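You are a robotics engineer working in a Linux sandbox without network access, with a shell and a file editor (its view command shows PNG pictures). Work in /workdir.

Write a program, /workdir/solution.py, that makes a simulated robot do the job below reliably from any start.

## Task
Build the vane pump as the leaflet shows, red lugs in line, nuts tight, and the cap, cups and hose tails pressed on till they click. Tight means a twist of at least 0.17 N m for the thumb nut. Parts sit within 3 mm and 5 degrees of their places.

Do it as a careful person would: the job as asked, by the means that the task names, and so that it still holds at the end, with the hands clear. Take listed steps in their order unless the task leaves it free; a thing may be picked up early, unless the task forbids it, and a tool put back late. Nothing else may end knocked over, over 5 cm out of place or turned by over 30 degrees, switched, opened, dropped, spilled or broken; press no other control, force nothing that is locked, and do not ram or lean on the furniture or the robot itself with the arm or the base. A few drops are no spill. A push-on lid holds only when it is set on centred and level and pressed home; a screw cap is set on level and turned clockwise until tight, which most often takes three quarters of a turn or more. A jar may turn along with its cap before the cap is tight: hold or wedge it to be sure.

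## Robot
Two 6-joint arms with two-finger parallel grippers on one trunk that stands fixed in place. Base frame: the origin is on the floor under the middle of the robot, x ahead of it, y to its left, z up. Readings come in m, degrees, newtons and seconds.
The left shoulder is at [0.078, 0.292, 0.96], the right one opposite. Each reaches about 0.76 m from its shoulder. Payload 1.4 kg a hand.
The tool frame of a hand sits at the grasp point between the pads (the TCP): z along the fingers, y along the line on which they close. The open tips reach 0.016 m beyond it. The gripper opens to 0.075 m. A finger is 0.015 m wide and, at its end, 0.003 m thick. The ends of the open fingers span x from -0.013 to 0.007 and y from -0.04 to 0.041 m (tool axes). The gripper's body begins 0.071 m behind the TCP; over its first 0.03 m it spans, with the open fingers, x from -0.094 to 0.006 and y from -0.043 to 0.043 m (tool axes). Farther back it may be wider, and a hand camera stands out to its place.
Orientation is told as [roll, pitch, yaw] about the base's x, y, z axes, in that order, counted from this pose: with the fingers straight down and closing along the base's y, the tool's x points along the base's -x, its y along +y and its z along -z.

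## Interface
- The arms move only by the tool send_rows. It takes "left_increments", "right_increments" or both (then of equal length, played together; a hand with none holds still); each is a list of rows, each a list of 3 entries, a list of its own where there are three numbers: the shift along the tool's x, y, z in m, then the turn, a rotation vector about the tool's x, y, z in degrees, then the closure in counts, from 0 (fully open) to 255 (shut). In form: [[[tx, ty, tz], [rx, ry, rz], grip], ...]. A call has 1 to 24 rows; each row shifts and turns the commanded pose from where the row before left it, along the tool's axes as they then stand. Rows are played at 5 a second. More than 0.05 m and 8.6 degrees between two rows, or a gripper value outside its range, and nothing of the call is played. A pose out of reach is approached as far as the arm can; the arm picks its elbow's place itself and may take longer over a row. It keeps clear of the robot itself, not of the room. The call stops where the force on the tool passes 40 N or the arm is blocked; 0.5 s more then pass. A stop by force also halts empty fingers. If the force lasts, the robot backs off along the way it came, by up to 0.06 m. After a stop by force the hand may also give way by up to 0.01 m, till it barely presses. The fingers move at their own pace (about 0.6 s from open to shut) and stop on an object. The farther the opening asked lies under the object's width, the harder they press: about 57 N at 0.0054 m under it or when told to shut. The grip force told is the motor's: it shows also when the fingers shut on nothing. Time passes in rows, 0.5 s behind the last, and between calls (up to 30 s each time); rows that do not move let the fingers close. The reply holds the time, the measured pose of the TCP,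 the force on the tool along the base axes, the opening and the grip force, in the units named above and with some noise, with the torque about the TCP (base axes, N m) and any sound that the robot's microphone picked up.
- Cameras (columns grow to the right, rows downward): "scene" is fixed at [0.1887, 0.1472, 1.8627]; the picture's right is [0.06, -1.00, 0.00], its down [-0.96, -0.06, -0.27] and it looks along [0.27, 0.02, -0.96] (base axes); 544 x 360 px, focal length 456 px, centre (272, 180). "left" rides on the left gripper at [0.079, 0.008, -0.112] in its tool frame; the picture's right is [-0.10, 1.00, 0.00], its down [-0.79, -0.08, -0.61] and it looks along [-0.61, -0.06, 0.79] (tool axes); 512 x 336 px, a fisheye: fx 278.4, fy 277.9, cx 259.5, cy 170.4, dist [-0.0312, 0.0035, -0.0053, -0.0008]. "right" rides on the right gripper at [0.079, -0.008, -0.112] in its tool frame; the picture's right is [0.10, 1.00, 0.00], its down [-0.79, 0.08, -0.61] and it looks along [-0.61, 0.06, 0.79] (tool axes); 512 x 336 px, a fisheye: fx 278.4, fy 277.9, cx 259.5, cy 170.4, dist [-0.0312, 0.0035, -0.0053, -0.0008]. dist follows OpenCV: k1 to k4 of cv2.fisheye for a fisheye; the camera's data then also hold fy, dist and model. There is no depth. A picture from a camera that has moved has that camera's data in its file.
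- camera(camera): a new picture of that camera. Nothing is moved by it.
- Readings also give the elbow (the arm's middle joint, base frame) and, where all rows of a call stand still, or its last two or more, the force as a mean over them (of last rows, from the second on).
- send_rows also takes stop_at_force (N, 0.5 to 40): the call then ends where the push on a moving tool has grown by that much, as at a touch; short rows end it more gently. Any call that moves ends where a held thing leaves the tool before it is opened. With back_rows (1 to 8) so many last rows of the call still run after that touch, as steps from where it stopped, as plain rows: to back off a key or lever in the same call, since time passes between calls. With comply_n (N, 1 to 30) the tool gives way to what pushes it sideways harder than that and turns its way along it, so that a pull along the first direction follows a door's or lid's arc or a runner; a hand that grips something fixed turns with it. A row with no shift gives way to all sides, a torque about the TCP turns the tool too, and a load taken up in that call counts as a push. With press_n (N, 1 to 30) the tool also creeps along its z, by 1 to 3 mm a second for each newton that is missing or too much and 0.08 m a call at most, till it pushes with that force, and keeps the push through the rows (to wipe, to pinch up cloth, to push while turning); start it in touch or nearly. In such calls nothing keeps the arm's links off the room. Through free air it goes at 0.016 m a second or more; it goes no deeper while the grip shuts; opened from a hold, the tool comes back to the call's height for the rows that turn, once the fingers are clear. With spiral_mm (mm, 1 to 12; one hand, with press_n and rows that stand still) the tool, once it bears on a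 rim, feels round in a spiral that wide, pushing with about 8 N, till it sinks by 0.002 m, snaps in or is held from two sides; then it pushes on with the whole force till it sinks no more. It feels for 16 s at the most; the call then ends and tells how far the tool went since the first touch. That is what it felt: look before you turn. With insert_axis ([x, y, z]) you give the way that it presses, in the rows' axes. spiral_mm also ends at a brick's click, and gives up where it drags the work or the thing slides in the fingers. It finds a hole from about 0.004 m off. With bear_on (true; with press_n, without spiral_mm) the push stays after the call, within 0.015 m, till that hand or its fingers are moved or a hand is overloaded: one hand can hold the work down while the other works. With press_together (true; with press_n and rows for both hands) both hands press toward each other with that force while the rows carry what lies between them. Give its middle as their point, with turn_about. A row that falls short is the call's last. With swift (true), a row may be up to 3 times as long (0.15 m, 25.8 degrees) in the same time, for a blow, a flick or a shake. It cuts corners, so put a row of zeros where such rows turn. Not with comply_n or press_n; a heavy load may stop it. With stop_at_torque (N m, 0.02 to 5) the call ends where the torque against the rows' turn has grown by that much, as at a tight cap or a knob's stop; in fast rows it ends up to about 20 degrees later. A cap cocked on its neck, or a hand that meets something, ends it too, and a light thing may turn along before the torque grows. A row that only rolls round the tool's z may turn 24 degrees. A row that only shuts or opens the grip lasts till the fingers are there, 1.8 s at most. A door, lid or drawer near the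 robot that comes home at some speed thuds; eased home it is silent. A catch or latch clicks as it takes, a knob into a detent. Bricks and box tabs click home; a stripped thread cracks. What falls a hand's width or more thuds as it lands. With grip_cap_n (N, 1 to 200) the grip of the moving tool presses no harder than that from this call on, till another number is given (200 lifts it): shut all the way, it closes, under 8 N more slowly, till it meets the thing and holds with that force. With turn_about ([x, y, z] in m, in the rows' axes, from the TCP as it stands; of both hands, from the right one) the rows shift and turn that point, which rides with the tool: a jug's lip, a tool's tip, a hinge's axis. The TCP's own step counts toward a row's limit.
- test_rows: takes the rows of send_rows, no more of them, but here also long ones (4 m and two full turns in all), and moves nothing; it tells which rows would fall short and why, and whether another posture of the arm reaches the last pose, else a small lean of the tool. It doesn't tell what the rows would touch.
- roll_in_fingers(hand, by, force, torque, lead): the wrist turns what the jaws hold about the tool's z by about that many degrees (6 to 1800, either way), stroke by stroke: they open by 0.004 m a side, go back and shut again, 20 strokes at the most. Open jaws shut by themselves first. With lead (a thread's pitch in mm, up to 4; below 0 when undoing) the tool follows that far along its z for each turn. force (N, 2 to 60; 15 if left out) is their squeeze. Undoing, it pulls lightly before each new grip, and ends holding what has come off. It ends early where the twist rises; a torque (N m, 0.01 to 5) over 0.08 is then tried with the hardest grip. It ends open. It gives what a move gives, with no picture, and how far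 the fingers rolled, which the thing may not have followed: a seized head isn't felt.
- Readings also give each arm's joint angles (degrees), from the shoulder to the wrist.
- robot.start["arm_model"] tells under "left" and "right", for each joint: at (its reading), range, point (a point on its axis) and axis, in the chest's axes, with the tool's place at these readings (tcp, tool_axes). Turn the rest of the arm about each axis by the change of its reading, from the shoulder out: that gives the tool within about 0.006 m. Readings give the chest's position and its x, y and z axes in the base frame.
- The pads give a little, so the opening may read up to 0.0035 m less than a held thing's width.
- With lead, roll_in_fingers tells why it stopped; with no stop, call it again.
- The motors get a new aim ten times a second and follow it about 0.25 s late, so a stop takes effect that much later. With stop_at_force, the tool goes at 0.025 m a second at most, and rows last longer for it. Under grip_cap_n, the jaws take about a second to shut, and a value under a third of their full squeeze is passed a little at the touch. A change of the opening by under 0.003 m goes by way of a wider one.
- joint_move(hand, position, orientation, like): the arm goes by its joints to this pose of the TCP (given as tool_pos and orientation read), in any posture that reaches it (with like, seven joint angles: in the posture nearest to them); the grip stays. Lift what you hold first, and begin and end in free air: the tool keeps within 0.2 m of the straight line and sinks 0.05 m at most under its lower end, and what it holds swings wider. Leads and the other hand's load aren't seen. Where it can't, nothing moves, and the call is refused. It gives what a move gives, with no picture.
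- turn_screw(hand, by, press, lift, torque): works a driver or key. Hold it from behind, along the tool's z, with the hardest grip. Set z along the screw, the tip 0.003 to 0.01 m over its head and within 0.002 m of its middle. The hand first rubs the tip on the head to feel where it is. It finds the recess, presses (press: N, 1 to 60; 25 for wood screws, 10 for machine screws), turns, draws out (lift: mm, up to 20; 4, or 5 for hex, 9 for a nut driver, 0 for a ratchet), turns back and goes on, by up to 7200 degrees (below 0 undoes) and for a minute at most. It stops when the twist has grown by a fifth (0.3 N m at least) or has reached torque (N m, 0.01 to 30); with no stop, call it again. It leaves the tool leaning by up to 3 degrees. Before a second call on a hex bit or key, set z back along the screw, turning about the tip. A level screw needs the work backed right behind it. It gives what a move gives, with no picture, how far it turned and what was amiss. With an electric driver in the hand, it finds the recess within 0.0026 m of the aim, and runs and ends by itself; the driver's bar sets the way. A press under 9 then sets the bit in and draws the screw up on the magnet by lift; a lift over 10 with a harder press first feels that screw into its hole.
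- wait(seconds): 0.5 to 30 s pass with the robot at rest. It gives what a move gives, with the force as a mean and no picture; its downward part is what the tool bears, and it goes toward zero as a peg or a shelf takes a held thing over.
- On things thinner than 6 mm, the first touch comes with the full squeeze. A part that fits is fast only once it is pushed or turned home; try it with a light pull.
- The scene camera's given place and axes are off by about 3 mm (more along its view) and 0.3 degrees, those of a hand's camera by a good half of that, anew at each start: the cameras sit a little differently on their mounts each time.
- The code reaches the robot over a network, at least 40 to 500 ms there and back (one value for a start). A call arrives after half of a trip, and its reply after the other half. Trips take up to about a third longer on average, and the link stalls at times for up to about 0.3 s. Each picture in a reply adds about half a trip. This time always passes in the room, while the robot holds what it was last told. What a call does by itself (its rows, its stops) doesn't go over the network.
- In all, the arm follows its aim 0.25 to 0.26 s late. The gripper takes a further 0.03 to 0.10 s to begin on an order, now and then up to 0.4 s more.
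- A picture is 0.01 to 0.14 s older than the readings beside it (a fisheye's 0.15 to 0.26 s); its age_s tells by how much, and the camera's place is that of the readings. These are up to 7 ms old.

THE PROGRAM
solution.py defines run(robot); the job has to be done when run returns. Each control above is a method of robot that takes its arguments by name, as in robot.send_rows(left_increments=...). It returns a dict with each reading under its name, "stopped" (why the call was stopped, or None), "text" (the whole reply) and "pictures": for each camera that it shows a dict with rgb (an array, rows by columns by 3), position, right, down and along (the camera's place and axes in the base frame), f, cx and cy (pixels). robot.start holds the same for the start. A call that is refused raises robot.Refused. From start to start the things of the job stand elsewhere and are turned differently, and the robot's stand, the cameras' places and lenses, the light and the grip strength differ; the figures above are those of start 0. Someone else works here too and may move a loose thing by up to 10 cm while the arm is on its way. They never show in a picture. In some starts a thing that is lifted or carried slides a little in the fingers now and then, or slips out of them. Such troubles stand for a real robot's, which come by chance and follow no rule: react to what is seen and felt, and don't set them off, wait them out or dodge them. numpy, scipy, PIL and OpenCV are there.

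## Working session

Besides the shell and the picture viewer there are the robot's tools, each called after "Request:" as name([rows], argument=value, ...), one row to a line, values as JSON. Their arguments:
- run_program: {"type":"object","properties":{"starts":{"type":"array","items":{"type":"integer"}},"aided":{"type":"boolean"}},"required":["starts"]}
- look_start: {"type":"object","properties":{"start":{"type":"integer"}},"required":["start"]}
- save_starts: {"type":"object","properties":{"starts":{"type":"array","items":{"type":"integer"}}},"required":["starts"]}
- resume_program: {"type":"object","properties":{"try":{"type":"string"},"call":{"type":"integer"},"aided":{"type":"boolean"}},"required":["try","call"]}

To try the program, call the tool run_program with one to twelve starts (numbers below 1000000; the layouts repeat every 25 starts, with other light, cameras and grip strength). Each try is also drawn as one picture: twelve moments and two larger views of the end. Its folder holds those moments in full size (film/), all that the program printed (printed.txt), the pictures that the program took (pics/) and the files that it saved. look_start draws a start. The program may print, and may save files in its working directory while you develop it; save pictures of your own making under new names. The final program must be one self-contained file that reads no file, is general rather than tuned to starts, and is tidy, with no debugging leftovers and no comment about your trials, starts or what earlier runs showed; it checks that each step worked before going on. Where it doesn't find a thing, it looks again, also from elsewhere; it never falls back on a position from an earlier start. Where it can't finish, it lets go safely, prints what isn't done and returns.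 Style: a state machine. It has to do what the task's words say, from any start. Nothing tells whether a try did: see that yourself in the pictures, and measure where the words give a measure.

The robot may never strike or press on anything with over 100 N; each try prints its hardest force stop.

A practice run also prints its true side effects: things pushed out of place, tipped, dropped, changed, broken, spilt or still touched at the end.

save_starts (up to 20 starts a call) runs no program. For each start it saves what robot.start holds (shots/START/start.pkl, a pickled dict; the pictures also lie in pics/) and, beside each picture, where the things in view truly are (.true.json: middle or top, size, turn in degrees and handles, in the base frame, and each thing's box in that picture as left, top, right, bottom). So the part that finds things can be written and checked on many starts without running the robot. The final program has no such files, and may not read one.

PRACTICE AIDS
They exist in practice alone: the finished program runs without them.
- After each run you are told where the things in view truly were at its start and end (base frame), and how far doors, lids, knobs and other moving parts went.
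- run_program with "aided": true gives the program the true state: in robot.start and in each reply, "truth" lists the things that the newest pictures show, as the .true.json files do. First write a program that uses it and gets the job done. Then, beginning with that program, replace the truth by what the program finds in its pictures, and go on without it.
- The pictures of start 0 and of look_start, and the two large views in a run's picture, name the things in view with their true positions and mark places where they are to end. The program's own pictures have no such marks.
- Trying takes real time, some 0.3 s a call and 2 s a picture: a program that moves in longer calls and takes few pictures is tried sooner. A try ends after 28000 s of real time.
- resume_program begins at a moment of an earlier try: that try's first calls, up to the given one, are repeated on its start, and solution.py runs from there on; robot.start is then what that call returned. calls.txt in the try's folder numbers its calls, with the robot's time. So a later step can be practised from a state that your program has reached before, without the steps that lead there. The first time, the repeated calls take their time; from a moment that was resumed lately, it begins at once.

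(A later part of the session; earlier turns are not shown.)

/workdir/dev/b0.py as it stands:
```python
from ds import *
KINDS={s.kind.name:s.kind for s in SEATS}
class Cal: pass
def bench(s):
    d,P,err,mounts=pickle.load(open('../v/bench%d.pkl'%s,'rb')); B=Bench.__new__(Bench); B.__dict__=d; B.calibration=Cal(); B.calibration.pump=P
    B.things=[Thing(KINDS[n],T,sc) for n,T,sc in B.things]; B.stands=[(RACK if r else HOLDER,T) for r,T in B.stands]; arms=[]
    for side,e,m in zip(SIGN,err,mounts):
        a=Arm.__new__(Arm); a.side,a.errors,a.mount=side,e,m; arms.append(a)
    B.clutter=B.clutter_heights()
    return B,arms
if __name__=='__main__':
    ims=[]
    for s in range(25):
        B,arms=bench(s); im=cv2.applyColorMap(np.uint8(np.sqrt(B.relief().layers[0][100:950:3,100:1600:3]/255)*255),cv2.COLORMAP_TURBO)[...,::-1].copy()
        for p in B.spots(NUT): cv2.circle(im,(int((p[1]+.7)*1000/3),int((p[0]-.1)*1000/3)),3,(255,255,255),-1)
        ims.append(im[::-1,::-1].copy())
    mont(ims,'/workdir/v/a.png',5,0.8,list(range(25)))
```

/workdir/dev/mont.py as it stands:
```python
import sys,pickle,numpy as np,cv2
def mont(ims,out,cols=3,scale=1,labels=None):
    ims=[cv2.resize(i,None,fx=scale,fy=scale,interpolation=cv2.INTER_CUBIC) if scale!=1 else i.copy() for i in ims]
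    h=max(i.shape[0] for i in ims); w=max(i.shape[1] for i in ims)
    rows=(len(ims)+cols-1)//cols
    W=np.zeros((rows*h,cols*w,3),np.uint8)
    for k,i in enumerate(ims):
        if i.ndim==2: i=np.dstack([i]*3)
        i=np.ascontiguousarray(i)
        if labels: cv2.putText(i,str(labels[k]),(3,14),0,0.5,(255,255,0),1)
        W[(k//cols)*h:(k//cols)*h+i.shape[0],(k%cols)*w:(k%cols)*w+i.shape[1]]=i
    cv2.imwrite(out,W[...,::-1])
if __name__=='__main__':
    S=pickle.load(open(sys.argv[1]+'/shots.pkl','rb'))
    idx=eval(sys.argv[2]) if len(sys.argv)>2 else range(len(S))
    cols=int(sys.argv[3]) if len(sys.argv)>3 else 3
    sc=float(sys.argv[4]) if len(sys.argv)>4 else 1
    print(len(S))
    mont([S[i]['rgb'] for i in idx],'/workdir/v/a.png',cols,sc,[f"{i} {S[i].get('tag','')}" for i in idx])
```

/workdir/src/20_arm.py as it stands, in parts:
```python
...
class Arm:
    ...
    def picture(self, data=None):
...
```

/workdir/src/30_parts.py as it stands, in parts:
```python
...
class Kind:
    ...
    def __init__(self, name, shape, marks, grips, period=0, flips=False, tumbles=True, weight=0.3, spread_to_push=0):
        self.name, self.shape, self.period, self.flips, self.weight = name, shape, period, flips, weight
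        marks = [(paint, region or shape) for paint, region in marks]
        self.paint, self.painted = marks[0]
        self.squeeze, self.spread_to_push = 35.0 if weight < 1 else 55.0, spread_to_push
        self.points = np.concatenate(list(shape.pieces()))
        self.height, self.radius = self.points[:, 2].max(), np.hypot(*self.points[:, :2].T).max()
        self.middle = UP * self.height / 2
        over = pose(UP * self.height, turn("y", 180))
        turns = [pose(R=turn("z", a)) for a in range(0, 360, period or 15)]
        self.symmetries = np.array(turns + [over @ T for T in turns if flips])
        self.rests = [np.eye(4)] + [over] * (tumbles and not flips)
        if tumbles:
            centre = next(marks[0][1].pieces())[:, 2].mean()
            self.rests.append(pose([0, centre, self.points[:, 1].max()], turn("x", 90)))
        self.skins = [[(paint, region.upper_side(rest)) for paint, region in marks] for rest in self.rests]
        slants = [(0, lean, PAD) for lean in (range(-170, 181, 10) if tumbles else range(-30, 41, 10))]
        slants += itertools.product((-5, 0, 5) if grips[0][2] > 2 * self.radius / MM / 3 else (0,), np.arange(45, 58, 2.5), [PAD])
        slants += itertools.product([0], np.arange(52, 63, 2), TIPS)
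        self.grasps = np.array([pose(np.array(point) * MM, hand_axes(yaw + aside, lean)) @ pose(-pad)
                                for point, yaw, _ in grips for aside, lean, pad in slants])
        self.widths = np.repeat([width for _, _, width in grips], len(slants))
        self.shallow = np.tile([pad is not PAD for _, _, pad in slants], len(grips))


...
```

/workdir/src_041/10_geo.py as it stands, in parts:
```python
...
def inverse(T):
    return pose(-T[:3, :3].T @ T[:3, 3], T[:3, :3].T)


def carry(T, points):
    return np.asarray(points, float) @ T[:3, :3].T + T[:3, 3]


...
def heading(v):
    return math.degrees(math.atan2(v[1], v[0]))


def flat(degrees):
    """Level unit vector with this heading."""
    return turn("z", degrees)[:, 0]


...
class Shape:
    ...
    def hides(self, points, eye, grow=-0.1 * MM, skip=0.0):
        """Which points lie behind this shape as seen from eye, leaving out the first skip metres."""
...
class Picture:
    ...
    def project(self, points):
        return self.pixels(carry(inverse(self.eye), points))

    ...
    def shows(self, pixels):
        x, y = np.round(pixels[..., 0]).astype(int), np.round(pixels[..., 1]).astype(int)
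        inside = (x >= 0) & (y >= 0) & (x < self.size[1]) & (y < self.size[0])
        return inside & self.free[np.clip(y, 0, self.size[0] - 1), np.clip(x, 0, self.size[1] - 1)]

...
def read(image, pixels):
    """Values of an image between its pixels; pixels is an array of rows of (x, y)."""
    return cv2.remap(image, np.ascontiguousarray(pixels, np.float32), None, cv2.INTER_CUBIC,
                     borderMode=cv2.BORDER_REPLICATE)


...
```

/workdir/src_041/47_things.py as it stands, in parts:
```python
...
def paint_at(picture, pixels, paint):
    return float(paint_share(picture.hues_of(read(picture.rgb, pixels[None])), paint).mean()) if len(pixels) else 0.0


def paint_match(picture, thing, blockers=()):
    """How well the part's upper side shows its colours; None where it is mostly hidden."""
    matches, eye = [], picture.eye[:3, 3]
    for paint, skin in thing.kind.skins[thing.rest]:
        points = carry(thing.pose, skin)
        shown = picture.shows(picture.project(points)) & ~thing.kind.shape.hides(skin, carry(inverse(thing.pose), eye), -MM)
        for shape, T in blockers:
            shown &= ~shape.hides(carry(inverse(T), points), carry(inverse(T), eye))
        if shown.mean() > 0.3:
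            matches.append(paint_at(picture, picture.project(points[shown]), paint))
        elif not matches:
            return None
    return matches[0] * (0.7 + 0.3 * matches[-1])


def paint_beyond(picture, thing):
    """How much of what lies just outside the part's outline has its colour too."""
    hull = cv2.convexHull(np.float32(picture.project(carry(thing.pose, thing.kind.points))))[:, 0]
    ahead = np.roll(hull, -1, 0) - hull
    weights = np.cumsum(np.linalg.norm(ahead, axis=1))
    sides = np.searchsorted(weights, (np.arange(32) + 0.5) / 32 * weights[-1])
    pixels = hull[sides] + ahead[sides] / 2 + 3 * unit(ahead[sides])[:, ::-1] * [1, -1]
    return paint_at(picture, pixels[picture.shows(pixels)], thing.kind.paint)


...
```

```bash
cd /workdir && for s in 3 8 13 21; do echo "== $s"; grep "stroke\|^## .*nut\|spanner" runs/041_start$s/log.txt | awk '/stroke/{ if ($NF<1900) next} {print}' | cut -c1-170; done; grep -n "heard" runs/041_start*/trace.txt | cut -c1-120 | head -30; sed -n '/^## 16/,$p' runs/041_start13/log.txt | grep -v "shot\|settle\|heights\|^# " | cut -c1-150
```

```text
== 3
## 9 thumb nut right [0.3 0.  0.2 0. ] [-16.  22. 128.  10.  90.  -3.] at [ 378.9 -393.4  768.1] rest 0
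   spanner 1.2 lean 20 100..-40
   stroke 100..-40 [ 6.1 -2.4  3.2] [ 2.7 -3.4  2.6] [ 0.6 -0.1  2.2] lag 0.2 tq 0.07 (0.06) [-3.8 -1.5  1.5] w 20.7 29 turned 1960
   stroke 100..-40 [ 6.1 -2.3  3.2] [ 2.9 -3.6  3.1] [16.6 -9.7  3.3] lag 2.2 tq 0.06 (0.02) [2.  2.  0.9] w 0.0 39 turned 2100
   stroke 100..-40 [-0.8  1.2  3.1] [0.9 1.6 3.1] [19.6  4.6  8.2] lag 58.6 tq -0.07 (-0.07) [1.2 0.5 0.5] w 0.0 39 turned 2240
   stroke 100..-40 [-2.2 -3.5 -0. ] [ 0.9 -1.8  0.1] [0.5 0.3 0.2] lag 1.5 tq 0.35 (0.34) [-2.4 -3.   0.1] w 20.7 28 turned 2380
   stroke 45..15 [-4.9 -2.5 -2.6] [-3.1 -3.7 -2.6] [-7.8 -2.  -2.7] lag 1.6 tq 0.20 (0.19) [-0.4 -1.1  1.2] w 20.7 46 turned 2520
   stroke 45..15 [-4.8 -2.1 -2.2] [-3.  -3.4 -2. ] [-7.9 -2.2 -2.1] lag 1.8 tq 0.21 (0.19) [-3.5 -2.9  0.9] w 20.7 45 turned 2550
   stroke 45..15 [-4.  -2.  -0.1] [-1.9 -3.8 -0. ] [-1.3 -0.2 -0.2] lag 1.9 tq 0.28 (0.28) [-2.1 -1.   0.1] w 20.7 45 turned 2580
## 10 thumb nut right [0.3 0.  0.3 0. ] [12. 42. 97. 31. 90. -4.] at [ 451.6 -214.7  750.8] rest 0
   spanner 1.2 lean 15 90..-50
   stroke 90..-50 [-3.2  7.8 -0.2] [-0.9  8.5 -0.3] [ 2.  -1.7 -0.5] lag -0.3 tq 0.05 (0.05) [-1.4 -4.   0. ] w 20.7 29 turned 1960
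   stroke 90..-50 [-3.7  8.7 -0.5] [-1.6  9.3 -0.8] [17.9  2.2 -0. ] lag 53.6 tq 0.00 (-0.02) [ 1.1  1.6 -0.5] w 0.0 18 turned 2100
   stroke 90..-50 [-0.9  2.   1.3] [-0.2  2.1  1.3] [16.4  2.5  3.9] lag 56.8 tq 0.02 (0.03) [-1.7 -1.4 -0.9] w 0.0 39 turned 2240
   stroke 90..-50 [-0.4  1.   0.9] [-0.6  1.   1.1] [17.1  1.2  4.1] lag 51.7 tq -0.04 (-0.05) [ 1.4  1.1 -0.2] w 0.0 39 turned 2380
   stroke 90..-50 [-1.1  2.1  1.1] [-0.4  2.4  1.1] [17.8 -0.8  2.9] lag 44.0 tq -0.07 (-0.07) [-2.2 -0.3 -0.4] w 0.0 39 turned 2520
   stroke 90..-50 [-1.   1.3  2.1] [-0.2  1.3  2.7] [-0.9  1.5  2.3] lag 1.9 tq 0.20 (0.19) [-2.5 -2.2  1.6] w 20.7 29 turned 2660
   stroke 35..5 [-1.4  2.7 -0.9] [-0.5  1.3 -0.9] [-1.3  1.9 -0.7] lag 2.1 tq 0.32 (0.31) [-1.5 -2.   0.9] w 20.7 42 turned 2800
## 11 thumb nut right [0.3 0.  0.2 0. ] [ 27.  22. 134.   5.  89.  -4.] at [ 341.7 -156.   751.6] rest 0
   spanner 1.1 lean 10 100..-40
   stroke 100..-40 [ 2.4  5.5 -0.9] [ 0.   5.2 -1. ] [ 4.4 -2.1 -1.2] lag -0.1 tq 0.12 (0.12) [ 0.6 -1.7  0.1] w 21.1 29 turned 1960
   stroke 100..-40 [1.6 5.8 0.8] [0.  5.4 0.9] [17.6  4.8  1.6] lag 73.3 tq 0.01 (0.01) [-2.5 -0.7 -0.2] w 0.0 40 turned 2100
   stroke 100..-40 [-3.2  2.2 -3.4] [-0.1  3.2 -3. ] [-1.8  1.2 -2.6] lag 2.1 tq 0.26 (0.26) [-0.3 -0.1 -0.4] w 21.1 32 turned 2240
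   stroke 45..15 [-0.3  2.2 -1.6] [ 1.1  0.8 -1.6] [ 1.9 -0.8 -1.7] lag 2.2 tq 0.28 (0.28) [ 1.  -1.3 -0.9] w 20.7 40 turned 2380
== 8
## 9 thumb nut left [0.5 0.  0.5 0. ] [24. 59. 65. 35. 92.  7.] at [545.4  87.1 751. ] rest 0
## 9 thumb nut left [0.5 0.  0.5 0. ] [ 18.  32. 117.  10.  90.   2.] at [425.6 180.5 752. ] rest 0
   spanner 1.3 lean 30 35..-105
## 9 thumb nut right [0.8 0.  0.8 0. ] [-2. 53. 77. 33. 89.  0.] at [ 549.  -313.8  751.6] rest 0
   spanner 1.4 lean 25 95..-25
   stroke 95..-25 [2.8 1.3 2.8] [1.1 1.4 2.6] [ 2.3 -0.4  1.6] lag 0.3 tq 0.08 (0.07) [-2.3 -2.3  1.9] w 20.7 31 turned 1920
   stroke 95..-25 [1.5 0.9 2. ] [ 0.9  1.6 -0.3] [ 0.4  0.5 -0.8] lag 1.5 tq 0.24 (0.22) [-2.8 -3.8  0.5] w 20.7 30 turned 2040
   stroke 50..20 [ 1.1  1.  -0.4] [1.8 0.6 0.2] [ 1.9  1.1 -0.4] lag 2.9 tq 0.45 (0.45) [-3.4 -2.6  0.1] w 20.7 44 turned 2160
## 10 thumb nut right [0.9 0.6 0.3 0. ] [ 11.  33. 115.  15.  93.  12.] at [ 429.1 -229.2  751.2] rest 0
   spanner 1.2 lean 20 110..-30
   stroke 110..-30 [1.1 4.  5.4] [0.  3.8 5.2] [ 5.1 -1.7  4.8] lag 0.1 tq 0.04 (0.05) [-3.3 -5.1 -1.4] w 20.7 30 turned 1960
   stroke 110..-30 [0.7 4.5 5.2] [-0.1  4.4  5.5] [14.5 10.6  8. ] lag 76.0 tq -0.02 (-0.03) [-0.4  0.4 -0.4] w 0.0 41 turned 2100
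   stroke 110..-30 [-2.1 -2.7  0.9] [ 1.2 -1.2  0.7] [ 1.7 -0.3  0.7] lag 1.7 tq 0.19 (0.19) [2.4 1.2 2.3] w 20.7 30 turned 2240
   stroke 55..25 [-3.6 -2.8 -1.3] [-1.6 -3.8 -1.5] [ 0.2 -0.4 -1.7] lag 2.0 tq 0.30 (0.29) [-2.6 -4.1 -0.6] w 20.7 41 turned 2380
== 13
## 9 thumb nut left [0.2 0.  0.2 0. ] [ 33.  27. 125.  17.  90.   1.] at [326.4 133.8 750.5] rest 0
   spanner 1.1 lean 15 45..-95
   stroke 45..-95 [-4.3 -0.4 -2.8] [-1.6 -2.2 -2.9] [-1.  -0.2 -3.4] lag 0.2 tq 0.07 (0.07) [-0.1 -0.7  0.9] w 21.1 31 turned 1960
   stroke 45..-95 [-3.7 -1.1 -3.1] [-2.  -2.9 -3. ] [-1.  -0.6 -3.9] lag 1.2 tq 0.23 (0.22) [-4.4  1.4  0.6] w 20.8 30 turned 2100
   stroke -10..-40 [-4.  -1.6 -2.3] [-3.9 -1.1 -2.5] [-4.1  1.7 -2.9] lag 2.6 tq 0.38 (0.37) [-4.1  1.2  1.2] w 20.8 44 turned 2240
## 10 thumb nut left [0.3 0.  0.2 0. ] [54. 41. 95. 22. 87. -7.] at [329.5 -62.6 767.1] rest 0
   spanner 1.1 lean 10 45..-95
   stroke 45..-95 [-12.1  -6.5  -1.4] [-9.9 -9.3 -1.3] [-0.9 10.6 -1.7] lag 1.1 tq 0.07 (0.08) [0.6 4.9 1.7] w 20.2 30 turned 1960
   stroke 45..-95 [-12.   -7.8  -1.3] [-10.2  -9.3  -1.1] [-1.5 10.1 -1.4] lag 2.8 tq 0.24 (0.27) [ 1.7  4.7 -0.4] w 20.5 30 turned 2100
   stroke -10..-40 [-7.2 -4.6 -0.3] [-8.2 -1.3 -0.6] [-8.1  1.8 -0.6] lag 3.2 tq 0.34 (0.37) [0.5 2.8 3.5] w 20.8 44 turned 2240
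## 11 thumb nut right [0.7 0.4 0.3 0. ] [ 5. 68. 47. 45. 92.  8.] at [ 612.7 -251.2  752.4] rest 0
## 11 thumb nut right [0.8 0.5 0.3 0. ] [ 6. 70. 45. 46. 92.  9.] at [ 615.3 -246.2  748.2] rest 0
   spanner 1.2 lean 25 115..-25
   stroke 115..-25 [ 0.3  1.4 -3.4] [-1.   1.3 -3.3] [-0.7  2.2 -4.2] lag -0.3 tq 0.03 (0.00) [-2.8 -4.2  0.5] w 21.1 30 turned 1960
   stroke 115..-25 [ 1.   1.2 -3.9] [-0.7  0.9 -3.8] [ 0.2  1.6 -4.4] lag 0.7 tq 0.20 (0.17) [-3.4 -5.8 -0.9] w 20.8 29 turned 2100
   stroke 60..30 [ 1.   6.6 -1.4] [ 2.7  5.1 -2.4] [ 3.9  5.7 -2.2] lag 2.2 tq 0.37 (0.37) [-1.6 -3.8  0.8] w 20.8 44 turned 2240
== 21
## 9 thumb nut right [1.3 0.3 1.  0. ] [ 1. 59. 68. 26. 91.  3.] at [ 611.4 -287.2  752.2] rest 0
   spanner 1.8 lean 30 90..-10
   stroke 90..-10 [1.5 1.7 0.4] [ 2.6  1.5 -0.2] [ 1.3  1.5 -1.2] lag 0.3 tq 0.05 (0.04) [-2.3 -2.3 -0.1] w 20.7 29 turned 1900
   stroke 90..-10 [1.8 0.8 2.4] [ 2.4 -0.5  0.1] [-0.2  1.2 -0.8] lag 0.4 tq 0.02 (0.03) [0.8 1.7 2.2] w 20.7 29 turned 2000
   stroke 90..-10 [4.1 2.5 7.5] [2.3 1.7 4.5] [-1.4  1.2  3.6] lag 1.6 tq 0.28 (0.24) [-5.3 -4.4  0.4] w 20.7 28 turned 2100
   stroke 55..25 [1.7 0.9 1.7] [2.1 0.6 1.5] [2.5 2.6 1.2] lag 2.6 tq 0.46 (0.45) [-3.3 -4.2 -0.1] w 20.5 50 turned 2200
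## 10 thumb nut right [1.  0.3 0.7 0. ] [-8. 56. 73. 23. 87. -5.] at [ 595.9 -364.2  752.8] rest 0
   spanner 1.4 lean 30 110..-20
   stroke 110..-20 [-2.2 -1.9  4.8] [ 1.3 -0.8  4.9] [-0.7  0.5  3.7] lag 0.5 tq 0.07 (0.05) [-1.2 -3.3 -0.1] w 21.1 29 turned 1950
   stroke 110..-20 [-2.2 -2.   4.5] [ 0.5 -0.4  4.4] [-4.5  1.6  3.7] lag 1.1 tq 0.25 (0.22) [-2.2 -2.8  0.2] w 20.9 29 turned 2080
   stroke 60..30 [-5.6 -4.2  0.2] [-3.6 -5.   0. ] [-7.  -3.5 -0.2] lag 1.8 tq 0.35 (0.33) [-1.3 -2.8 -0.1] w 20.7 50 turned 2210
## 11 thumb nut right [0.5 0.2 0.3 0. ] [ 20.   9. 153.   6.  77. -37.] at [ 262.  -210.7  751.3] rest 0
   spanner 1.1 lean 15 110..-30
   stroke 110..-30 [-2.3 -1.2 -1.1] [ 0.8  0.2 -1.1] [ 0.7 -0.5 -1.6] lag 0.2 tq 0.07 (0.06) [-1.  -2.8  0.6] w 20.9 29 turned 1960
   stroke 110..-30 [-2.1 -1.5 -0.9] [ 0.3  0.4 -1. ] [ 0.4 -0.5 -0.6] lag 1.6 tq 0.24 (0.24) [ 0.6 -1.3  1.7] w 20.8 27 turned 2100
   stroke 55..25 [-4.5 -3.2 -3.9] [-2.2 -4.5 -4.1] [-3.  -1.9 -4.3] lag 2.0 tq 0.35 (0.34) [ 0.1 -2.5  1.2] w 20.8 50 turned 2240
runs/041_start13/trace.txt:13006:heard: snap
runs/041_start13/trace.txt:15237:heard: snap
runs/041_start13/trace.txt:18594:heard: snap
runs/041_start13/trace.txt:19247:heard: snap
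runs/041_start21/trace.txt:13017:heard: snap
runs/041_start3/trace.txt:13405:heard: snap
runs/041_start3/trace.txt:15367:heard: snap
runs/041_start3/trace.txt:15456:heard: pop
runs/041_start3/trace.txt:15878:heard: snap
runs/041_start3/trace.txt:16264:heard: snap
runs/041_start3/trace.txt:16690:heard: snap
## 16 filter cup left [1.3 0.4 0.9 0. ] [43. 60. 62. 25. 88. -3.] at [484.1 -91.3 757.5] rest 0
   hover 0.55 0.73/164 [ 0.  -1.1 -5.4 -2.6] miss [-0.7  1.5  2.3]
   at 0.63/164 [ 0.  -0.9 -1.5  1.2]
   closed 34.2 31.3 [ 3.   2.9 -0.2]
   held ['0.79/100', '0.72/99', '0.26/111', '0.25/113'] [ 0.1 -2.  -0.1  0.6 -0.2 -1.2]
   goal lift 0.0 True [1. 1.]
   held ['0.83/100', '0.81/100', '0.30/109', '0.31/111'] [ 0.1  0.1 -0.1  0.2 -0.1 -0.2]
   pump 0.65/969 [ 0.1  0.3  0.  -0.8  0.3 -0.3]
   way ['0.5@0', '0.9@-45', '1.3@-90'] [ 13.  23. 107.  23.  75. -31.]
   try (0, 0) [ 5.3 -2.1 -1.2] [-5.6 -2.5 -0.3] [-4.8 -1.7 -1.3  1.   0.1  0.1]
   try (-2, 0) [ 5.6 -0.2 -1.2] [-1.  -1.8 -0.7] [-1.3 -1.6 -1.1  0.4  0.2  0. ]
   try (0, 2.5) [ 4.7  0.9 -1.3] [-5.1  0.1 -2.8] [ 1.2 -0.6 -7.2 -0.4  0.2 -0.1]
   sink [ 1.8 -1.3  9.3 -0.2  0.1 -0. ] h 10.8 [-1.8  0.1  1.9]
   try (0, 0) [0.6 0.1 2.3] [-3.  -0.   2.8] [-2.   0.6  1.   0.7  0.   0.5]
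   try (-2, 0) [ 0.4 -1.   3.1] [-3.1 -0.7  4. ] [-2.9 -0.6  3.   0.8  0.2  0.2]
   try (0, 2.5) [1.5 1.6 2.4] [-2.3  1.6 -1.2] [-1.3  2.4 -1.8  0.1  0.1  0.2]
   >> heard: snap
   sink [-1.5  1.5  0.6  0.2  0.2  0.5] h -1.5 [-2.7  0.   2.7]
   release h -0.6
   pump 0.67/821 [-0.1  0.1 -0.  -0.7  0.4  0.4]
   check h -2.0 score 0.69 fast True TRUTH [-1.2  1.8  1.1] foot 24 tilt 0 yaw -36.0
## 17 filter cup right [0.8 0.  0.8 0. ] [ -7.  24. 127.   9.  88.  -3.] at [ 399.1 -336.   758. ] rest 0
   hover 0.46 0.74/130 [ 0.   5.4  3.9 -2.3] miss [ 0.7  3.5 -0.8]
## 17 filter cup right [0.8 0.  0.8 0. ] [ -6.  25. 126.   9.  89.  -2.] at [ 404.5 -332.1  755.7] rest 0
   hover 0.52 0.76/128 [ 0.   0.7 -0.  -0.4] miss [ 0.4  2.4 -2.1]
   at 0.50/164 [-0.   0.9 -1.3  0.8]
   closed 34.2 31.4 [0.8 8.6 0.2]
   held ['0.92/95', '0.89/96', '0.16/89', '0.25/114'] [ 0.1 -1.3 -0.   0.7  0.3 -2. ]
   goal lift 0.0 True [1. 1.]
   held ['0.72/96', '0.64/97', '0.20/105', '0.20/111'] [ 0.   0.1 -0.   0.3 -0.  -0.6]
   pump 0.75/633 [-0.2 -0.   0.1 -1.6  1.4  0.5]
   way ['0.3@0', '0.6@-45', '0.8@45'] [ 36.  56.  51.  61.  76. -48.]
   try (0, 0) [  1.7  -2.2 -11.3] [ -6.6  -0.5 -10.3] [  2.2  -0.6 -16.   -1.4   0.1   0.2]
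   sink [ 2.5 -1.6  4.4 -0.7  0.2  0.3] h 5.9 [-3.6 -2.8  2.4]
   try (0, 0) [-1.1 -1.8 -4.2] [-2.4 -1.2 -4.8] [-0.5 -0.8 -4.7 -0.3  2.7 -0.1]
   sink [-0.  -1.5 -0.1 -0.1  1.  -0.8] h 1.4 [-3.9 -5.8  7.4]
   press 8 [ 0.1 -1.4 -1.5 -0.3  0.6 -1.2] h 0.0 [ 3.8 -1.3  8.4] False
   press 12 [ 0.9 -1.3 -3.4 -0.7  0.8 -1.7] h -1.9 [ 4.7 -2.  11.4] False
   press 16 [ 1.3 -1.4 -4.8 -0.8  0.7 -1.6] h -3.3 [ 1.9 -3.3 16.6] False
   press 20 [ 1.6 -1.1 -5.7 -0.6  0.5 -1.6] h -4.2 [ 0.4 -3.  19.1] False
   press 24 [ 4.1 -1.  -7.8 -0.8  0.3 -1.7] h -6.3 [ 1.9 -3.1 23.1] False
   release h -0.6
   pump 0.75/564 [-0.   0.   0.2 -1.7  1.7  1.3]
   check h -1.2 score 0.05 fast False TRUTH [-0.4  1.8  2.1] foot 25 tilt 0 yaw 65.0
## 18 blue hose tail left [1.5 0.6 0.9 0. ] [ 68.  43.  92.  23.  82. -22.] at [ 231.3 -122.9  761.6] rest 0
   hover 0.49 0.65/139 [-0.  -1.1 -1.2 -1.8] miss [-0.6  0.1  2.9]
   at 0.60/144 [-0.  -0.9 -0.5  0.3]
   closed 18.6 32.1 [0.3 2.5 0.2]
   held ['0.56/97', '0.52/100', '0.20/108', '0.21/106'] [ 0.1 -0.1 -0.   0.3 -0.2 -0.6]
   goal lift 0.0 True [0.7 0.7]
   held ['0.60/97', '0.49/100', '0.20/107', '0.21/108'] [-0.   0.   0.   0.1 -0.  -0.1]
   pump 0.74/675 [-0.1  0.2 -0.2 -0.7  0.3  0.8]
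   way ['0.3@0', '0.5@45', '0.7@-45'] [ 17.  23. 117.  21.  81. -28.]
   try (0, 0) [-1.2 -0.6 -2. ] [ 7.1 -0.4 -1.7] [10.6  0.3 -2.3 -1.7 -0.2  0.5]
   try (-2, 0) [-4.5 -1.6 -2. ] [ 0.1  0.4 -2.2] [ 7.8  0.6 -0.6 -1.3 -0.2  0.3]
   try (0, 2.5) [-1.1  1.6 -2.7] [ 7.6  1.8 -1.6] [11.9  0.7 -1.8 -2.   0.1 -0. ]
   try (0, -2.5) [-3.2 -5.2 -1.8] [10.3 -3.6 -1.8] [ 9.9 -3.2 -2.4 -1.7  0.2  0.1]
   goal lift 0.0 True [0.7 0.7]
   held ['0.62/98', '0.48/100', '0.21/109', '0.21/109'] [-0.1 -0.1  0.   0.  -0.1 -0. ]
   pump 0.75/656 [-0.   0.1 -0.2 -1.4 -0.8  0.6]
   way ['0.3@0', '0.5@45', '0.7@-45'] [ 17.  23. 117.  20.  80. -28.]
   try (0, 0) [-6.4 -0.7  3.4] [10.8 -7.7 -1.3] [10.8 -7.7 -1.3  6.1 -0.1 -1. ]
   try (-2, 0) [-8.  -1.3  3.9] [12.  -7.8 -1.4] [12.  -7.8 -1.4  5.7 -0.5 -1.2]
   try (0, 2.5) [-4.8  0.5  4.3] [12.6 -5.8 -1.3] [12.6 -5.8 -1.3  5.5  0.  -1.4]
   try (0, -2.5) [ -0.  -10.   -1.2] [ 4.1 -8.2 -1.8] [ 2.9 -9.6 -2.3 -0.7 -0.2 -0.6]
   goal lift 0.0 True [0.7 0.7]
   held ['0.63/98', '0.50/100', '0.24/109', '0.23/107'] [-0.   0.1  0.   0.1 -0.  -0.1]
   pump 0.75/665 [-0.   0.2 -0.3 -1.4 -1.1  0.7]
   way ['0.3@0', '0.5@45', '0.7@-45'] [ 17.  24. 117.  20.  80. -28.]
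   try (0, 0) [-1.3 -0.6 -2.3] [ 5.9 -0.3 -1.4] [12.3  0.2 -1.5 -2.4 -0.3  0.7]
   try (-2, 0) [-5.4 -1.7 -2. ] [-0.2  0.4 -3.4] [ 7.8 -0.1 -0.2 -1.1 -0.6  0.3]
   try (0, 2.5) [-0.7  0.3 -4. ] [ 0.6  0.9 -3.6] [ 9.2  0.6 -0.4 -1.3 -0.4  0.1]
   try (0, -2.5) [-2.5 -4.6 -1.7] [ 2.1 -2.7 -2.7] [ 7.6 -2.6 -1.2 -1.  -1.1  0.2]
   goal lift 0.0 False [ 4.9 99.7]
   held ['0.27/99', '0.36/97', '0.24/106', '0.18/115'] [ 0.1 -2.4 -0.   0.1  0.1  0.4]
   down [-2.   1.7 -1.3]
## 18 blue hose tail left [0.9 0.  0.9 0. ] [ 50.  29. 118.  11.  91.   3.] at [308.   14.3 761.5] rest 0
   hover 0.00 0.03/138 [ 0.  -0.6  4.3 -0.3] miss [-0.5  0.7 -0.4]
## 18 blue hose tail left [11.  0. inf  0.] [ 50.  32. 118.  19.  90.   2.] at [285.1  40.7 749.6] rest 2
   hover 0.50 0.59/146 [ 0.2 -0.8 -1.9 -1.5] miss [0.9 0.5 3. ]
   at 0.59/141 [-0.   0.  -0.9  0.5]
   closed 18.6 32.3 [2.1 2.  1.6]
   held ['0.56/90', '0.55/90', '0.30/94', '0.29/94'] [ 0.  -0.1  0.1  0.4 -0.2 -0.1]
   goal lift 0.0 False [11. inf]
   held ['0.60/90', '0.57/90', '0.26/94', '0.24/92'] [ 0.   0.2  0.  -0.1  0.  -0. ]
   down [-0.1  0.7 -1.3]
## 18 blue hose tail left [6.6 4.5 2.1 1.9] [ -8.  32. 140.  11.  58.  79.] at [312.4 200.7 750. ] rest 2
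   hover 0.64 0.75/116 [ 1.1 -1.6  2.1 -1.8] miss [-0.9  2.  -0.5]
   at 0.75/121 [-0.7 -0.2 -1.2 -0.5]
   closed 18.6 32.2 [3.3 3.1 1.8]
   held ['0.79/90', '0.75/92', '0.59/90', '0.63/94'] [ 0.1 -0.5 -0.1 -2.  -0.3 -1.6]
   goal lift 0.0 True [2. 2.]
   held ['0.65/92', '0.45/92', '0.38/98', '0.25/113'] [-0.  -0.7  0.  -0.1 -0.   0.1]
   pump 0.68/967 [ 0.  -0.4 -0.  -2.3 -1.2 -0.4]
   way ['2.5@-135', '2.6@135', '2.7@-90'] [ 20.  16. 157. -51.  94.   1.]
   try (0, 0) [-6.5  2.7 -0.8] [ 4.7  1.7 -1.1] [ 1.1 -0.6 -2.8 -0.1  0.1 -0.6]
   try (-2, 0) [-7.9  2.  -0.5] [ 6.4  4.8 -0.5] [ 3.5  5.7 -1.1 -0.5  1.   0. ]
   try (0, 2.5) [-5.5  5.4 -0.5] [ 8.5  5.8 -0.4] [ 3.4  7.7 -1.2 -0.7  0.8 -0.3]
   try (0, -2.5) [-4.9 -0.3 -0.7] [ 4.  1. -3.] [ 1.  -0.6 -4.3 -0.1  0.5 -0.4]
   >> heard: snap
   sink [ 1.3 -0.9 -0.6 -0.2 -0.1 -0.6] h 0.6 [-2.4  0.6  1.9]
   release h 1.6
   pump 0.67/968 [ 0.  -0.3  0.1 -1.9 -0.7  0.3]
   check h 0.4 score 0.47 fast True TRUTH [-1.2  1.6  1.1] foot 6 tilt 0 yaw -106.0
## 19 red hose tail right [0.9 0.1 0.8 0. ] [ 13.   8. 151.   4.  80. -27.] at [ 289.1 -238.9  760.9] rest 0
   hover 0.34 0.57/139 [-0.   2.5  3.5 -0.5] miss [ 3.5  4.3 -3. ]
   at 0.57/144 [ 0.   1.3 -0.5  0.6]
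   closed 20.2 32.7 [-2.3  8.  -0.2]
   held ['0.30/110', '0.31/107', '0.25/118', '0.23/121'] [ 0.1 -1.2 -0.1 -0.5 -0.3  0.2]
   goal lift 0.0 True [0.7 0.7]
   held ['0.33/109', '0.31/107', '0.20/118', '0.23/121'] [ 0.1  0.2 -0.  -0.1 -0.1  0.1]
   pump 0.66/488 [ 0.4  0.2  0.4 -1.3  1.1  0.2]
   way ['0.3@0', '0.8@45', '1.1@-45'] [ 41.  45.  80.  39.  80. -30.]
   try (0, 0) [-5.1  0.3 -2.3] [-0.4 -2.5 -5.4] [ 9.6 -1.2  1.8 -2.4  0.3  0. ]
   try (-2, 0) [-7.9 -0.  -1.5] [ 0.6 -2.3 -6.8] [ 9.1 -0.2  1.5 -2.2  0.   0. ]
   try (0, 2.5) [-4.3  0.3 -2.4] [ 1.   0.3 -6. ] [ 0.8 -0.6 -7.4 -1.1 -0.3 -0.3]
   >> heard: snap
   sink [-2.2 -0.5 -1.5 -0.3 -0.7  0.4] h 0.0 [-2.  -2.2  5.2]
   release h 1.0
   pump 0.67/525 [ 0.4  0.2  0.3 -0.7  1.1  1.4]
   check h 0.0 score 0.39 fast True TRUTH [-0.4  1.6  1.1] foot 6 tilt 0 yaw 152.0
The pump is built.
real 2487
```

```bash
cd /workdir && grep -n -A22 "joint_move" runs/043_start3/trace.txt | head -80 | cut -c1-200; cat runs/043_start3/log.txt | head -40 | cut -c1-200; cat dev/b2.py
```

```text
619:45 joint_move {'hand': 'right', 'position': [0.46201608914416425, -0.14275990935514324, 0.8194854505733445], 'orientation': [0.02702917365550874, -19.014211013348888, 36.696787291809464], 'like': 
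620-time: 79.0
621-left_tool_pos: [0.2684, 0.3756, 1.0038]
622-left_orientation: [2.0, -11.1, 10.9]
623-left_wrist_force: [1.4, 0.7, 1.6]
624-left_wrist_torque: [0.0, 0.01, 0.01]
625-left_gripper_width: 0.0
626-left_grasp_force: 39.0
627-left_joint angles: [-18.0, -11.6, 0.0, 108.7, 71.6, 90.7, -7.0]
628-left_elbow: [0.0281, 0.29, 1.2189]
629-right_tool_pos: [0.4635, -0.1426, 0.8244]
630-right_orientation: [-0.3, -19.4, 36.7]
631-right_wrist_force: [-2.0, -1.5, 0.9]
632-right_wrist_torque: [-0.03, 0.0, 0.02]
633-right_gripper_width: 0.0242
634-right_grasp_force: 0.0
635-right_joint angles: [20.9, 34.6, 0.0, 95.5, 31.2, 85.1, -14.9]
636-right_elbow: [0.219, -0.239, 1.177]
637-chest position: [0.0, 0.0001, 0.9599]
638-chest axes: [[1.0, 0.0, 0.0], [0.0, 1.0, 0.0], [0.0, 0.0, 1.0]]
639-46 send_rows {'right_increments': 4}
640-time: 80.5
641-left_tool_pos: [0.2683, 0.3755, 1.0037]
--
807:54 joint_move {'hand': 'right', 'position': [0.4682212756198011, -0.14316871528810185, 0.8313877334744127], 'orientation': [-0.4147575007466715, -20.476234928882068, 36.50605253083457], 'like': [2
808-time: 91.8
809-left_tool_pos: [0.268, 0.3755, 1.0035]
810-left_orientation: [2.0, -11.1, 10.9]
811-left_wrist_force: [1.3, 0.8, 1.4]
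812-left_wrist_torque: [0.03, 0.03, -0.01]
813-left_gripper_width: 0.0
814-left_grasp_force: 38.5
815-left_joint angles: [-18.1, -11.7, 0.0, 108.8, 71.6, 90.6, -7.0]
816-left_elbow: [0.0281, 0.29, 1.2189]
817-right_tool_pos: [0.4651, -0.143, 0.8243]
818-right_orientation: [-0.4, -19.4, 36.2]
819-right_wrist_force: [-0.3, -0.4, -0.7]
820-right_wrist_torque: [0.03, -0.01, -0.04]
821-right_gripper_width: 0.0242
822-right_grasp_force: 0.1
823-right_joint angles: [20.8, 34.8, 0.0, 95.1, 31.2, 85.3, -14.5]
824-right_elbow: [0.2189, -0.239, 1.177]
825-chest position: [0.0, 0.0001, 0.9599]
826-chest axes: [[1.0, 0.0, 0.0], [0.0, 1.0, 0.0], [0.0, 0.0, 1.0]]
827-55 send_rows {'right_increments': 4}
828-time: 93.3
829-left_tool_pos: [0.268, 0.3754, 1.0035]
--
1179:71 joint_move {'hand': 'right', 'position': [0.4682212756198008, -0.1431687152881019, 0.8313877334744125], 'orientation': [-0.4147575007466588, -20.47623492888202, 36.50605253083457], 'like': [20
1180-time: 115.4
1181-left_tool_pos: [0.2676, 0.3753, 1.0031]
1182-left_orientation: [2.0, -11.1, 10.9]
1183-left_wrist_force: [1.5, 0.7, 0.4]
1184-left_wrist_torque: [0.03, 0.03, 0.02]
1185-left_gripper_width: 0.0
1186-left_grasp_force: 38.2
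1187-left_joint angles: [-18.1, -11.7, 0.0, 108.9, 71.6, 90.6, -7.0]
1188-left_elbow: [0.0279, 0.2901, 1.218]
1189-right_tool_pos: [0.4658, -0.1438, 0.8233]
1190-right_orientation: [-0.4, -19.5, 36.4]
1191-right_wrist_force: [-0.4, 0.1, -1.0]
1192-right_wrist_torque: [-0.02, -0.02, -0.01]
1193-right_gripper_width: 0.0238
1194-right_grasp_force: 0.0
1195-right_joint angles: [20.7, 34.9, 0.0, 95.2, 31.0, 85.2, -14.8]
1196-right_elbow: [0.2199, -0.2399, 1.177]
1197-chest position: [0.0, 0.0001, 0.9599]
1198-chest axes: [[1.0, 0.0, 0.0], [0.0, 1.0, 0.0], [0.0, 0.0, 1.0]]
1199-72 send_rows {'right_increments': 4}
1200-time: 116.8
1201-left_tool_pos: [0.2676, 0.3753, 1.0031]
--
1635:92 joint_move {'hand': 'right', 'position': [0.4682212756198013, -0.143168715288102, 0.8313877334744127], 'orientation': [-0.41475750074668744, -20.476234928882068, 36.50605253083458], 'like': [2
1636-time: 142.0
1637-left_tool_pos: [0.2674, 0.3752, 1.003]
1638-left_orientation: [2.0, -11.1, 10.9]
1639-left_wrist_force: [1.2, 0.1, 0.7]
1640-left_wrist_torque: [0.04, 0.03, 0.01]
1641-left_gripper_width: 0.0
1642-left_grasp_force: 38.4
pump [451.1 -54.2   0. ] 0 things
free down [ 0.2 -0.7 -0.1  2.7 -1.   6. ] [ 0.9 -0.6  0.9] 24.2
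free down [ 0.4 -0.5  0.2  2.7 -0.9  5.4] [ 0.  -0.7  0.8] 24.2
free down [ 0.3 -0.8  0.   2.9 -0.2  6.4] [-0.1 -0.7  0.7] 24.2
free down [ 0.2 -0.6  0.3  2.8 -0.1  6. ] [-0.2 -0.7  0.7] 24.2
grip down [-0.1 -0.6 -0.   1.9 -1.   5.3] [-0.4 -0.5  1.3] 24.2
   closed [-0.2 -0.9 -0.2  3.7 -2.6  5.1] [-0.3 -0.9  1. ] 7.8
   opened [-0.1 -0.9 -0.2  3.3 -2.5  4.5] [-0.9 -0.8  0.5] 23.8
grip down [ 0.6 -0.5  0.2  2.1 -0.2  5.4] [ 0.5 -0.5  0.9] 23.8
grip down [ 0.1 -0.8  0.1  2.2 -1.8  5.8] [-0.9 -0.6  0.5] 23.8
grip down [-0.  -0.5 -0.1  2.5 -0.7  5.2] [ 0.2 -0.9  1.4] 23.8
grip+ease down [ 0.1 -0.8  0.1  3.6 -0.9  5.9] [0.2 0.3 1.2] 23.8
   closed [-0.2 -0.9 -0.   3.8 -2.7  4.4] [-0.5 -1.3  0.7] 7.4
   opened [-0.1  0.1 -0.  -0.6 -0.9 -0.5] [-1.  -0.7 -0.3] 24.6
grip+ease down [-0.1 -0.3  0.1  2.4 -1.   5.5] [-0.7 -0.8  0.8] 24.6
grip+ease down [ 0.1 -0.7 -0.1  2.  -1.1  5.3] [ 0.8 -0.4  0.8] 24.6
grip+ease down [ 0.1 -0.9  0.3  3.2 -0.9  6.6] [-0.6 -0.1  1.4] 23.8
grip nocap down [ 0.1 -0.6  0.1  3.1 -0.5  5.3] [-0.1 -0.8  0.9] 23.8
   closed [-0.4 -1.  -0.1  4.6 -2.3  5.2] [ 1.4 -1.1  1.3] 7.4
   opened [-0.4 -0.8 -0.1  3.5 -2.6  4.5] [-1.2 -1.1  1. ] 24.6
grip nocap down [-0.1 -0.6 -0.1  3.  -1.1  5.7] [0.4 0.6 0.7] 24.6
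grip nocap down [ 0.  -0.6 -0.2  3.  -2.1  5.9] [ 0.  -0.4  0.6] 24.6
grip nocap down [-0.  -0.4  0.1  3.  -1.4  5.5] [-0.5 -0.6  0.5] 24.6
grip+yaw down [ 0.4 -0.4  0.3  3.  -0.4  5.9] [0.7 0.3 0.8] 24.6
   closed [-0.  -0.8 -0.1  3.7 -1.7  4.7] [ 0.9 -0.4  1.4] 7.8
   opened [-0.1  0.1  0.1 -0.9 -0.5 -0.3] [-1.  -0.5 -0.2] 23.8
grip+yaw down [ 0.5 -0.7  0.3  2.4 -0.6  6.2] [ 1.  -0.6  0.8] 23.8
grip+yaw down [-0.1 -0.7  0.2  3.2 -1.4  4.9] [ 0.1 -0.1  2. ] 23.8
grip+yaw down [-0.1 -0.3 -0.3  2.7 -0.3  5.2] [ 0.5 -0.5  1.3] 23.8
from b0 import *
import sys
def short(k): return k.name.split()[-1 if 'tail' not in k.name else 0][:3]
for s in eval(sys.argv[1]):
    B,arms=bench(s); out=[]; t0=time.time()
    for seat in SEATS:
        for n in range(4):
            R=Route(arms,B,seat); st=R.start()
            if st is None:
                t=[t for t in B.things if t.kind is seat.kind][0]; out.append('%s:NONE(%d,%d;seat %.1f)'%(short(seat.kind),*(t.middle[:2]*1e3),R.direct.min())); B.things.remove(t); break
            t,a,tool,w=st.thing,st.arm,st.tool,st.width; note=R.note; B.things.remove(t); R.relief=B.relief(); lean=math.degrees(math.atan2(-tool[2,0],-tool[2,2]))
            d=R.destination(a,inverse(t.pose)@tool,w)
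            if d is None: out.append('%s:NODEST'%short(seat.kind)); break
            if note[0]>6.5 or not d[2] or n: out.append('%s%s%d[%.1f+%.1f]%s'%(short(seat.kind),a.side[0].upper(),lean,note[1],R.note[1],'' if d[2] else '>'))
            if d[2] and seat.hold=='thread':
                S=Spanner(a,R.relief,d.pose[:3,3]); out.append('(%d:%d)'%(S.lean,S.first-S.last))
            if d[2]: break
            B.things.append(Thing(t.kind,d[0]))
        B.fitted.append(seat)
    print(s,'%.0fs'%(time.time()-t0),' '.join(out),flush=True)
```

```bash
cd /workdir && cat dev/a4.py dev/shots.py dev/d3.py dev/b0.py dev/load.py
```

```text
from shots import *
from mont import mont
import collections
np.set_printoptions(precision=2)
ims=[];lab=[];S=collections.defaultdict(list)
for d in shots(sys.argv[1]):
    k=d['seat'].kind
    if d['tag'] not in('hover','check'): continue
    p=d['p']; T=d['poses'][0]; t=Thing(k,T); m=paint_match(p,t)
    S[k.name].append(-1 if m is None else m)
    if k is CUP and t.rest==0:
        top=p.project(carry(T,k.skins[0][0][1])); e=carry(inverse(T),p.eye[:3,3]); a=heading(e)
        side=p.project(carry(T,np.array([flat(a+b)*.017+UP*z for b in range(-50,51,10) for z in (.008,.016,.024,.032)])))
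        h=[np.median(p.hues_of(read(p.rgb,x[None]))[0],0) for x in (top,side)]
        print(d['f'][-22:],d['tag'],h[0],h[1],'%.2f %.2f'%(m or -1,paint_at(p,side,'orange')))
        c=p.project(t.middle); r=60; ims.append(cv2.warpAffine(p.rgb,np.array([[2,0,-(c[0]-r)*2],[0,2,-(c[1]-r)*2]]),(240,240))); lab.append(d['f'][-14:-4])
for k,v in S.items(): print(k,np.sort(v)[:14])
mont(ims,'/workdir/v/a.png',7,1,lab)
import load; from sol import *
import pickle,glob,sys,re
np.set_printoptions(linewidth=220,suppress=True,precision=1)
def shot(f):
    d=pickle.load(open(f,'rb')); p=Picture.__new__(Picture); D=d['pic']; p.rgb=cv2.imdecode(D.pop('png'),1); fr=D.pop('free'); p.__dict__.update(D)
    p.free=np.unpackbits(fr)[:p.size[0]*p.size[1]].reshape(p.size)>0; d['p']=p; d['seat']=SEATS[min(d['fitted'],19)]; d['f']=f
    return d
def shots(pattern,tag=None):
    for f in sorted(glob.glob('/workdir/runs/'+pattern+'/s*.pkl')):
        d=shot(f)
        if tag is None or d['tag']==tag: yield d
def true_pump(d):
    P=d['pump']; return pose([round(P[0,3]/.05)*.05+.0003,round((P[1,3]+.005)/.05)*.05-.005,TABLE+.0007])
def pump_shape(n):
    sh=base_shape()
    for s in SEATS[:n]: sh.add(s.kind.shape,s.place)
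    return sh
from ds import *
import sys
CNT={RING:1,PLATE:1,ROTOR:1,CAP:1,CUP:2,BEARING:1,FILTER:2,NUT:3,BLUE_TAIL:1,RED_TAIL:1,VANE:4,DOWEL:2}
for s in eval(sys.argv[1]):
    D=get(s); t0=time.time(); O=Overview(D['pics'],[(BASE,D['pump'])]); H,R=pickle.load(open('../v/stands%d.pkl'%s,'rb')); st=[(HOLDER,H),(RACK,R)]; t1=time.time()
    B=[(BASE,D['pump'])]+[(a.shape,T) for a,T in st]
    pump=covered(B[:1],0); top=~widened(~widened(O.bare|covered(B,5),60),57)
    L=O.things([k for k,n in CNT.items() for _ in range(n)],st,B,top&~pump)
    def tag(th):
        kind=th.kind; TT=[t for t in D['T'] if t['name']==kind.name]; s='%s%.2f%s'%(kind.name.split()[-1 if 'tail' not in kind.name else 0][:3],th.score,'' if not th.rest else 'R%d'%th.rest)
        t=min(TT,key=lambda t:math.dist(t['centre'],th.middle),default=None); d=math.dist(t['centre'],th.middle)*1e3 if t else 99
        if d>11: return s+('?' if len(TT)<CNT[kind] else 'X')+'(%d,%d)'%tuple(th.middle[:2]*1e3)
        y=wrap(heading(th.pose[:,0])-t['yaw']-90*(kind in(RING,PLATE)),kind.period) if kind.period else 0
        return s+(' YAW%d'%y if abs(y)>4 else '')+('' if (t['tilt']>20)==(th.rest>0) else 'TILT')
    print(s,len(L),'%.0f+%.0fs'%(t1-t0,time.time()-t1),' '.join(tag(t) for t in L if t.score<0.5 or t.rest or 'X' in tag(t) or 'Y' in tag(t) or 'T' in tag(t) or '?' in tag(t) and t.kind not in (CUP,CAP)),'|| spare',' '.join(tag(t) for t in O.spare if t.score>.35))
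    pickle.dump(([(t.kind.name,t.pose) for t in L],O.bare,top),open('../v/things%d.pkl'%s,'wb'))
from ds import *
KINDS={s.kind.name:s.kind for s in SEATS}
class Cal: pass
def bench(s):
    d,P,err,mounts=pickle.load(open('../v/bench%d.pkl'%s,'rb')); B=Bench.__new__(Bench); B.__dict__=d; B.calibration=Cal(); B.calibration.pump=P
    B.things=[Thing(KINDS[n],T,sc) for n,T,sc in B.things]; B.stands=[(RACK if r else HOLDER,T) for r,T in B.stands]; arms=[]
    for side,e,m in zip(SIGN,err,mounts):
        a=Arm.__new__(Arm); a.side,a.errors,a.mount=side,e,m; arms.append(a)
    B.clutter=B.clutter_heights()
    return B,arms
if __name__=='__main__':
    ims=[]
    for s in range(25):
        B,arms=bench(s); im=cv2.applyColorMap(np.uint8(np.sqrt(B.relief().layers[0][100:950:3,100:1600:3]/255)*255),cv2.COLORMAP_TURBO)[...,::-1].copy()
        for p in B.spots(NUT): cv2.circle(im,(int((p[1]+.7)*1000/3),int((p[0]-.1)*1000/3)),3,(255,255,255),-1)
        ims.append(im[::-1,::-1].copy())
    mont(ims,'/workdir/v/a.png',5,0.8,list(range(25)))
import glob,sys,types
def load(upto="89"):
    m=types.ModuleType('sol'); sys.modules['sol']=m
    for f in sorted(glob.glob('/workdir/src/*.py')):
        if f.split('/')[-1][:2]<=upto: exec(compile(open(f).read(),f,'exec'),m.__dict__)
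    return m
load()
```

```bash
cd /workdir && python - <<'EOF'
import re
p='src/47_things.py'; s=open(p).read()
old=s[s.index('def paint_match('):s.index('def paint_beyond(')]
new='''def paint_match(picture, thing, blockers=()):
    """How well the part shows its colours, on its upper side or else on its flank; None where it is mostly hidden."""
    eye, kind = picture.eye[:3, 3], thing.kind
    own_eye = carry(inverse(thing.pose), eye)

    def match(paint, skin):
        points = carry(thing.pose, skin)
        shown = picture.shows(picture.project(points)) & ~kind.shape.hides(skin, own_eye, -MM)
        for shape, T in blockers:
            shown &= ~shape.hides(carry(inverse(T), points), carry(inverse(T), eye))
        return [paint_at(picture, picture.project(points[shown]), paint)] if shown.mean() > 0.3 else []

    main, *others = (match(*mark) for mark in kind.skins[thing.rest])
    for _, _, r, z0, z1, *_ in kind.painted.rounds[:1] if kind.tumbles and thing.rest == 0 else ():
        main += match(kind.paint, np.array([flat(heading(own_eye) + a) * r + UP * z for a in range(-40, 41, 20)
                                            for z in np.linspace(z0, z1, 6)[1:-1]]))
    return max(main) * (0.7 + 0.3 * min(sum(others, []), default=max(main))) if main else None


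'''
s=s.replace(old,new); open(p,'w').write(s)
p='src/30_parts.py'; s=open(p).read()
s=s.replace("self.name, self.shape, self.period, self.flips, self.weight = name, shape, period, flips, weight\n","self.name, self.shape, self.period, self.weight = name, shape, period, weight\n        self.flips, self.tumbles = flips, tumbles\n")
open(p,'w').write(s)
EOF
cd dev && sed -i 's/st,B,top&~pump)/st,B,top\&~pump,D["pump"][:3,3])/' d3.py && python a4.py '041_*' | tail -13 && (python d3.py 'range(0,13)' > ../v/d3a.txt & python d3.py 'range(13,25)' > ../v/d3b.txt; wait; cat ../v/d3a.txt ../v/d3b.txt | cut -c1-250)
```

```text
ns/041_start3/s095.pkl check [-0.9   0.23 -0.18] [-0.49  0.08 -0.76] 0.83 0.10
dowel pin [0.72 0.84 0.84 0.85 0.85 0.86 0.87 0.87 0.87 0.87 0.87 0.87 0.87 0.88]
slotted rotor [0.   0.47 0.56 0.57 0.57 0.58 0.62 0.62 0.65]
cylinder ring [0.73 0.76 0.77 0.77 0.79 0.8  0.81 0.82]
carbon vane [0.54 0.62 0.65 0.68 0.72 0.73 0.81 0.83 0.83 0.83 0.84 0.84 0.84 0.84]
end plate [0.   0.78 0.79 0.8  0.81 0.81 0.82 0.83 0.84]
thumb nut [0.79 0.79 0.8  0.81 0.82 0.82 0.83 0.83 0.83 0.83 0.83 0.83 0.84 0.84]
ball bearing [0.37 0.51 0.53 0.58 0.77 0.84]
bearing cap [0.76 0.79 0.81 0.81 0.83 0.83]
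felt filter [0.74 0.74 0.75 0.77 0.77 0.77 0.78 0.78 0.78 0.78 0.78 0.78 0.78 0.78]
filter cup [0.01 0.51 0.63 0.63 0.71 0.77 0.77 0.77 0.79 0.79 0.81 0.82 0.83 0.85]
blue hose tail [0.   0.51 0.59 0.72 0.72 0.8  0.84]
red hose tail [0.33 0.35 0.38 0.51]
0 20 3+14s nut0.66R2 || spare 
1 20 3+16s red0.47 van0.39 || spare 
2 20 3+16s cup0.50?(520,-361) || spare 
3 20 3+15s red0.55?(259,-279) || spare 
4 20 3+18s blu0.54R2 || spare 
5 20 3+16s  || spare 
6 20 3+16s  || spare 
7 20 3+15s  || spare 
8 20 2+13s  || spare 
9 20 3+15s  || spare 
10 20 3+18s  || spare 
11 20 3+13s  || spare 
12 20 3+16s bea0.49 red0.48 || spare fil0.36X(592,596)
13 20 3+13s  || spare 
14 20 3+15s cup0.44?(363,-311) red0.47 || spare fil0.36X(540,498)
15 20 3+17s blu0.49 van0.74 YAW4 || spare 
16 20 3+16s bea0.42 || spare 
17 20 4+15s  || spare 
18 20 3+15s red0.58?(513,-438) || spare 
19 20 3+15s red0.49 van0.50 || spare 
20 20 3+15s pin0.47 || spare 
21 20 3+15s  || spare 
22 20 3+15s  || spare 
23 20 3+17s nut0.57R1 van0.49 || spare 
24 20 3+15s red0.54?(541,-146) || spare 
```

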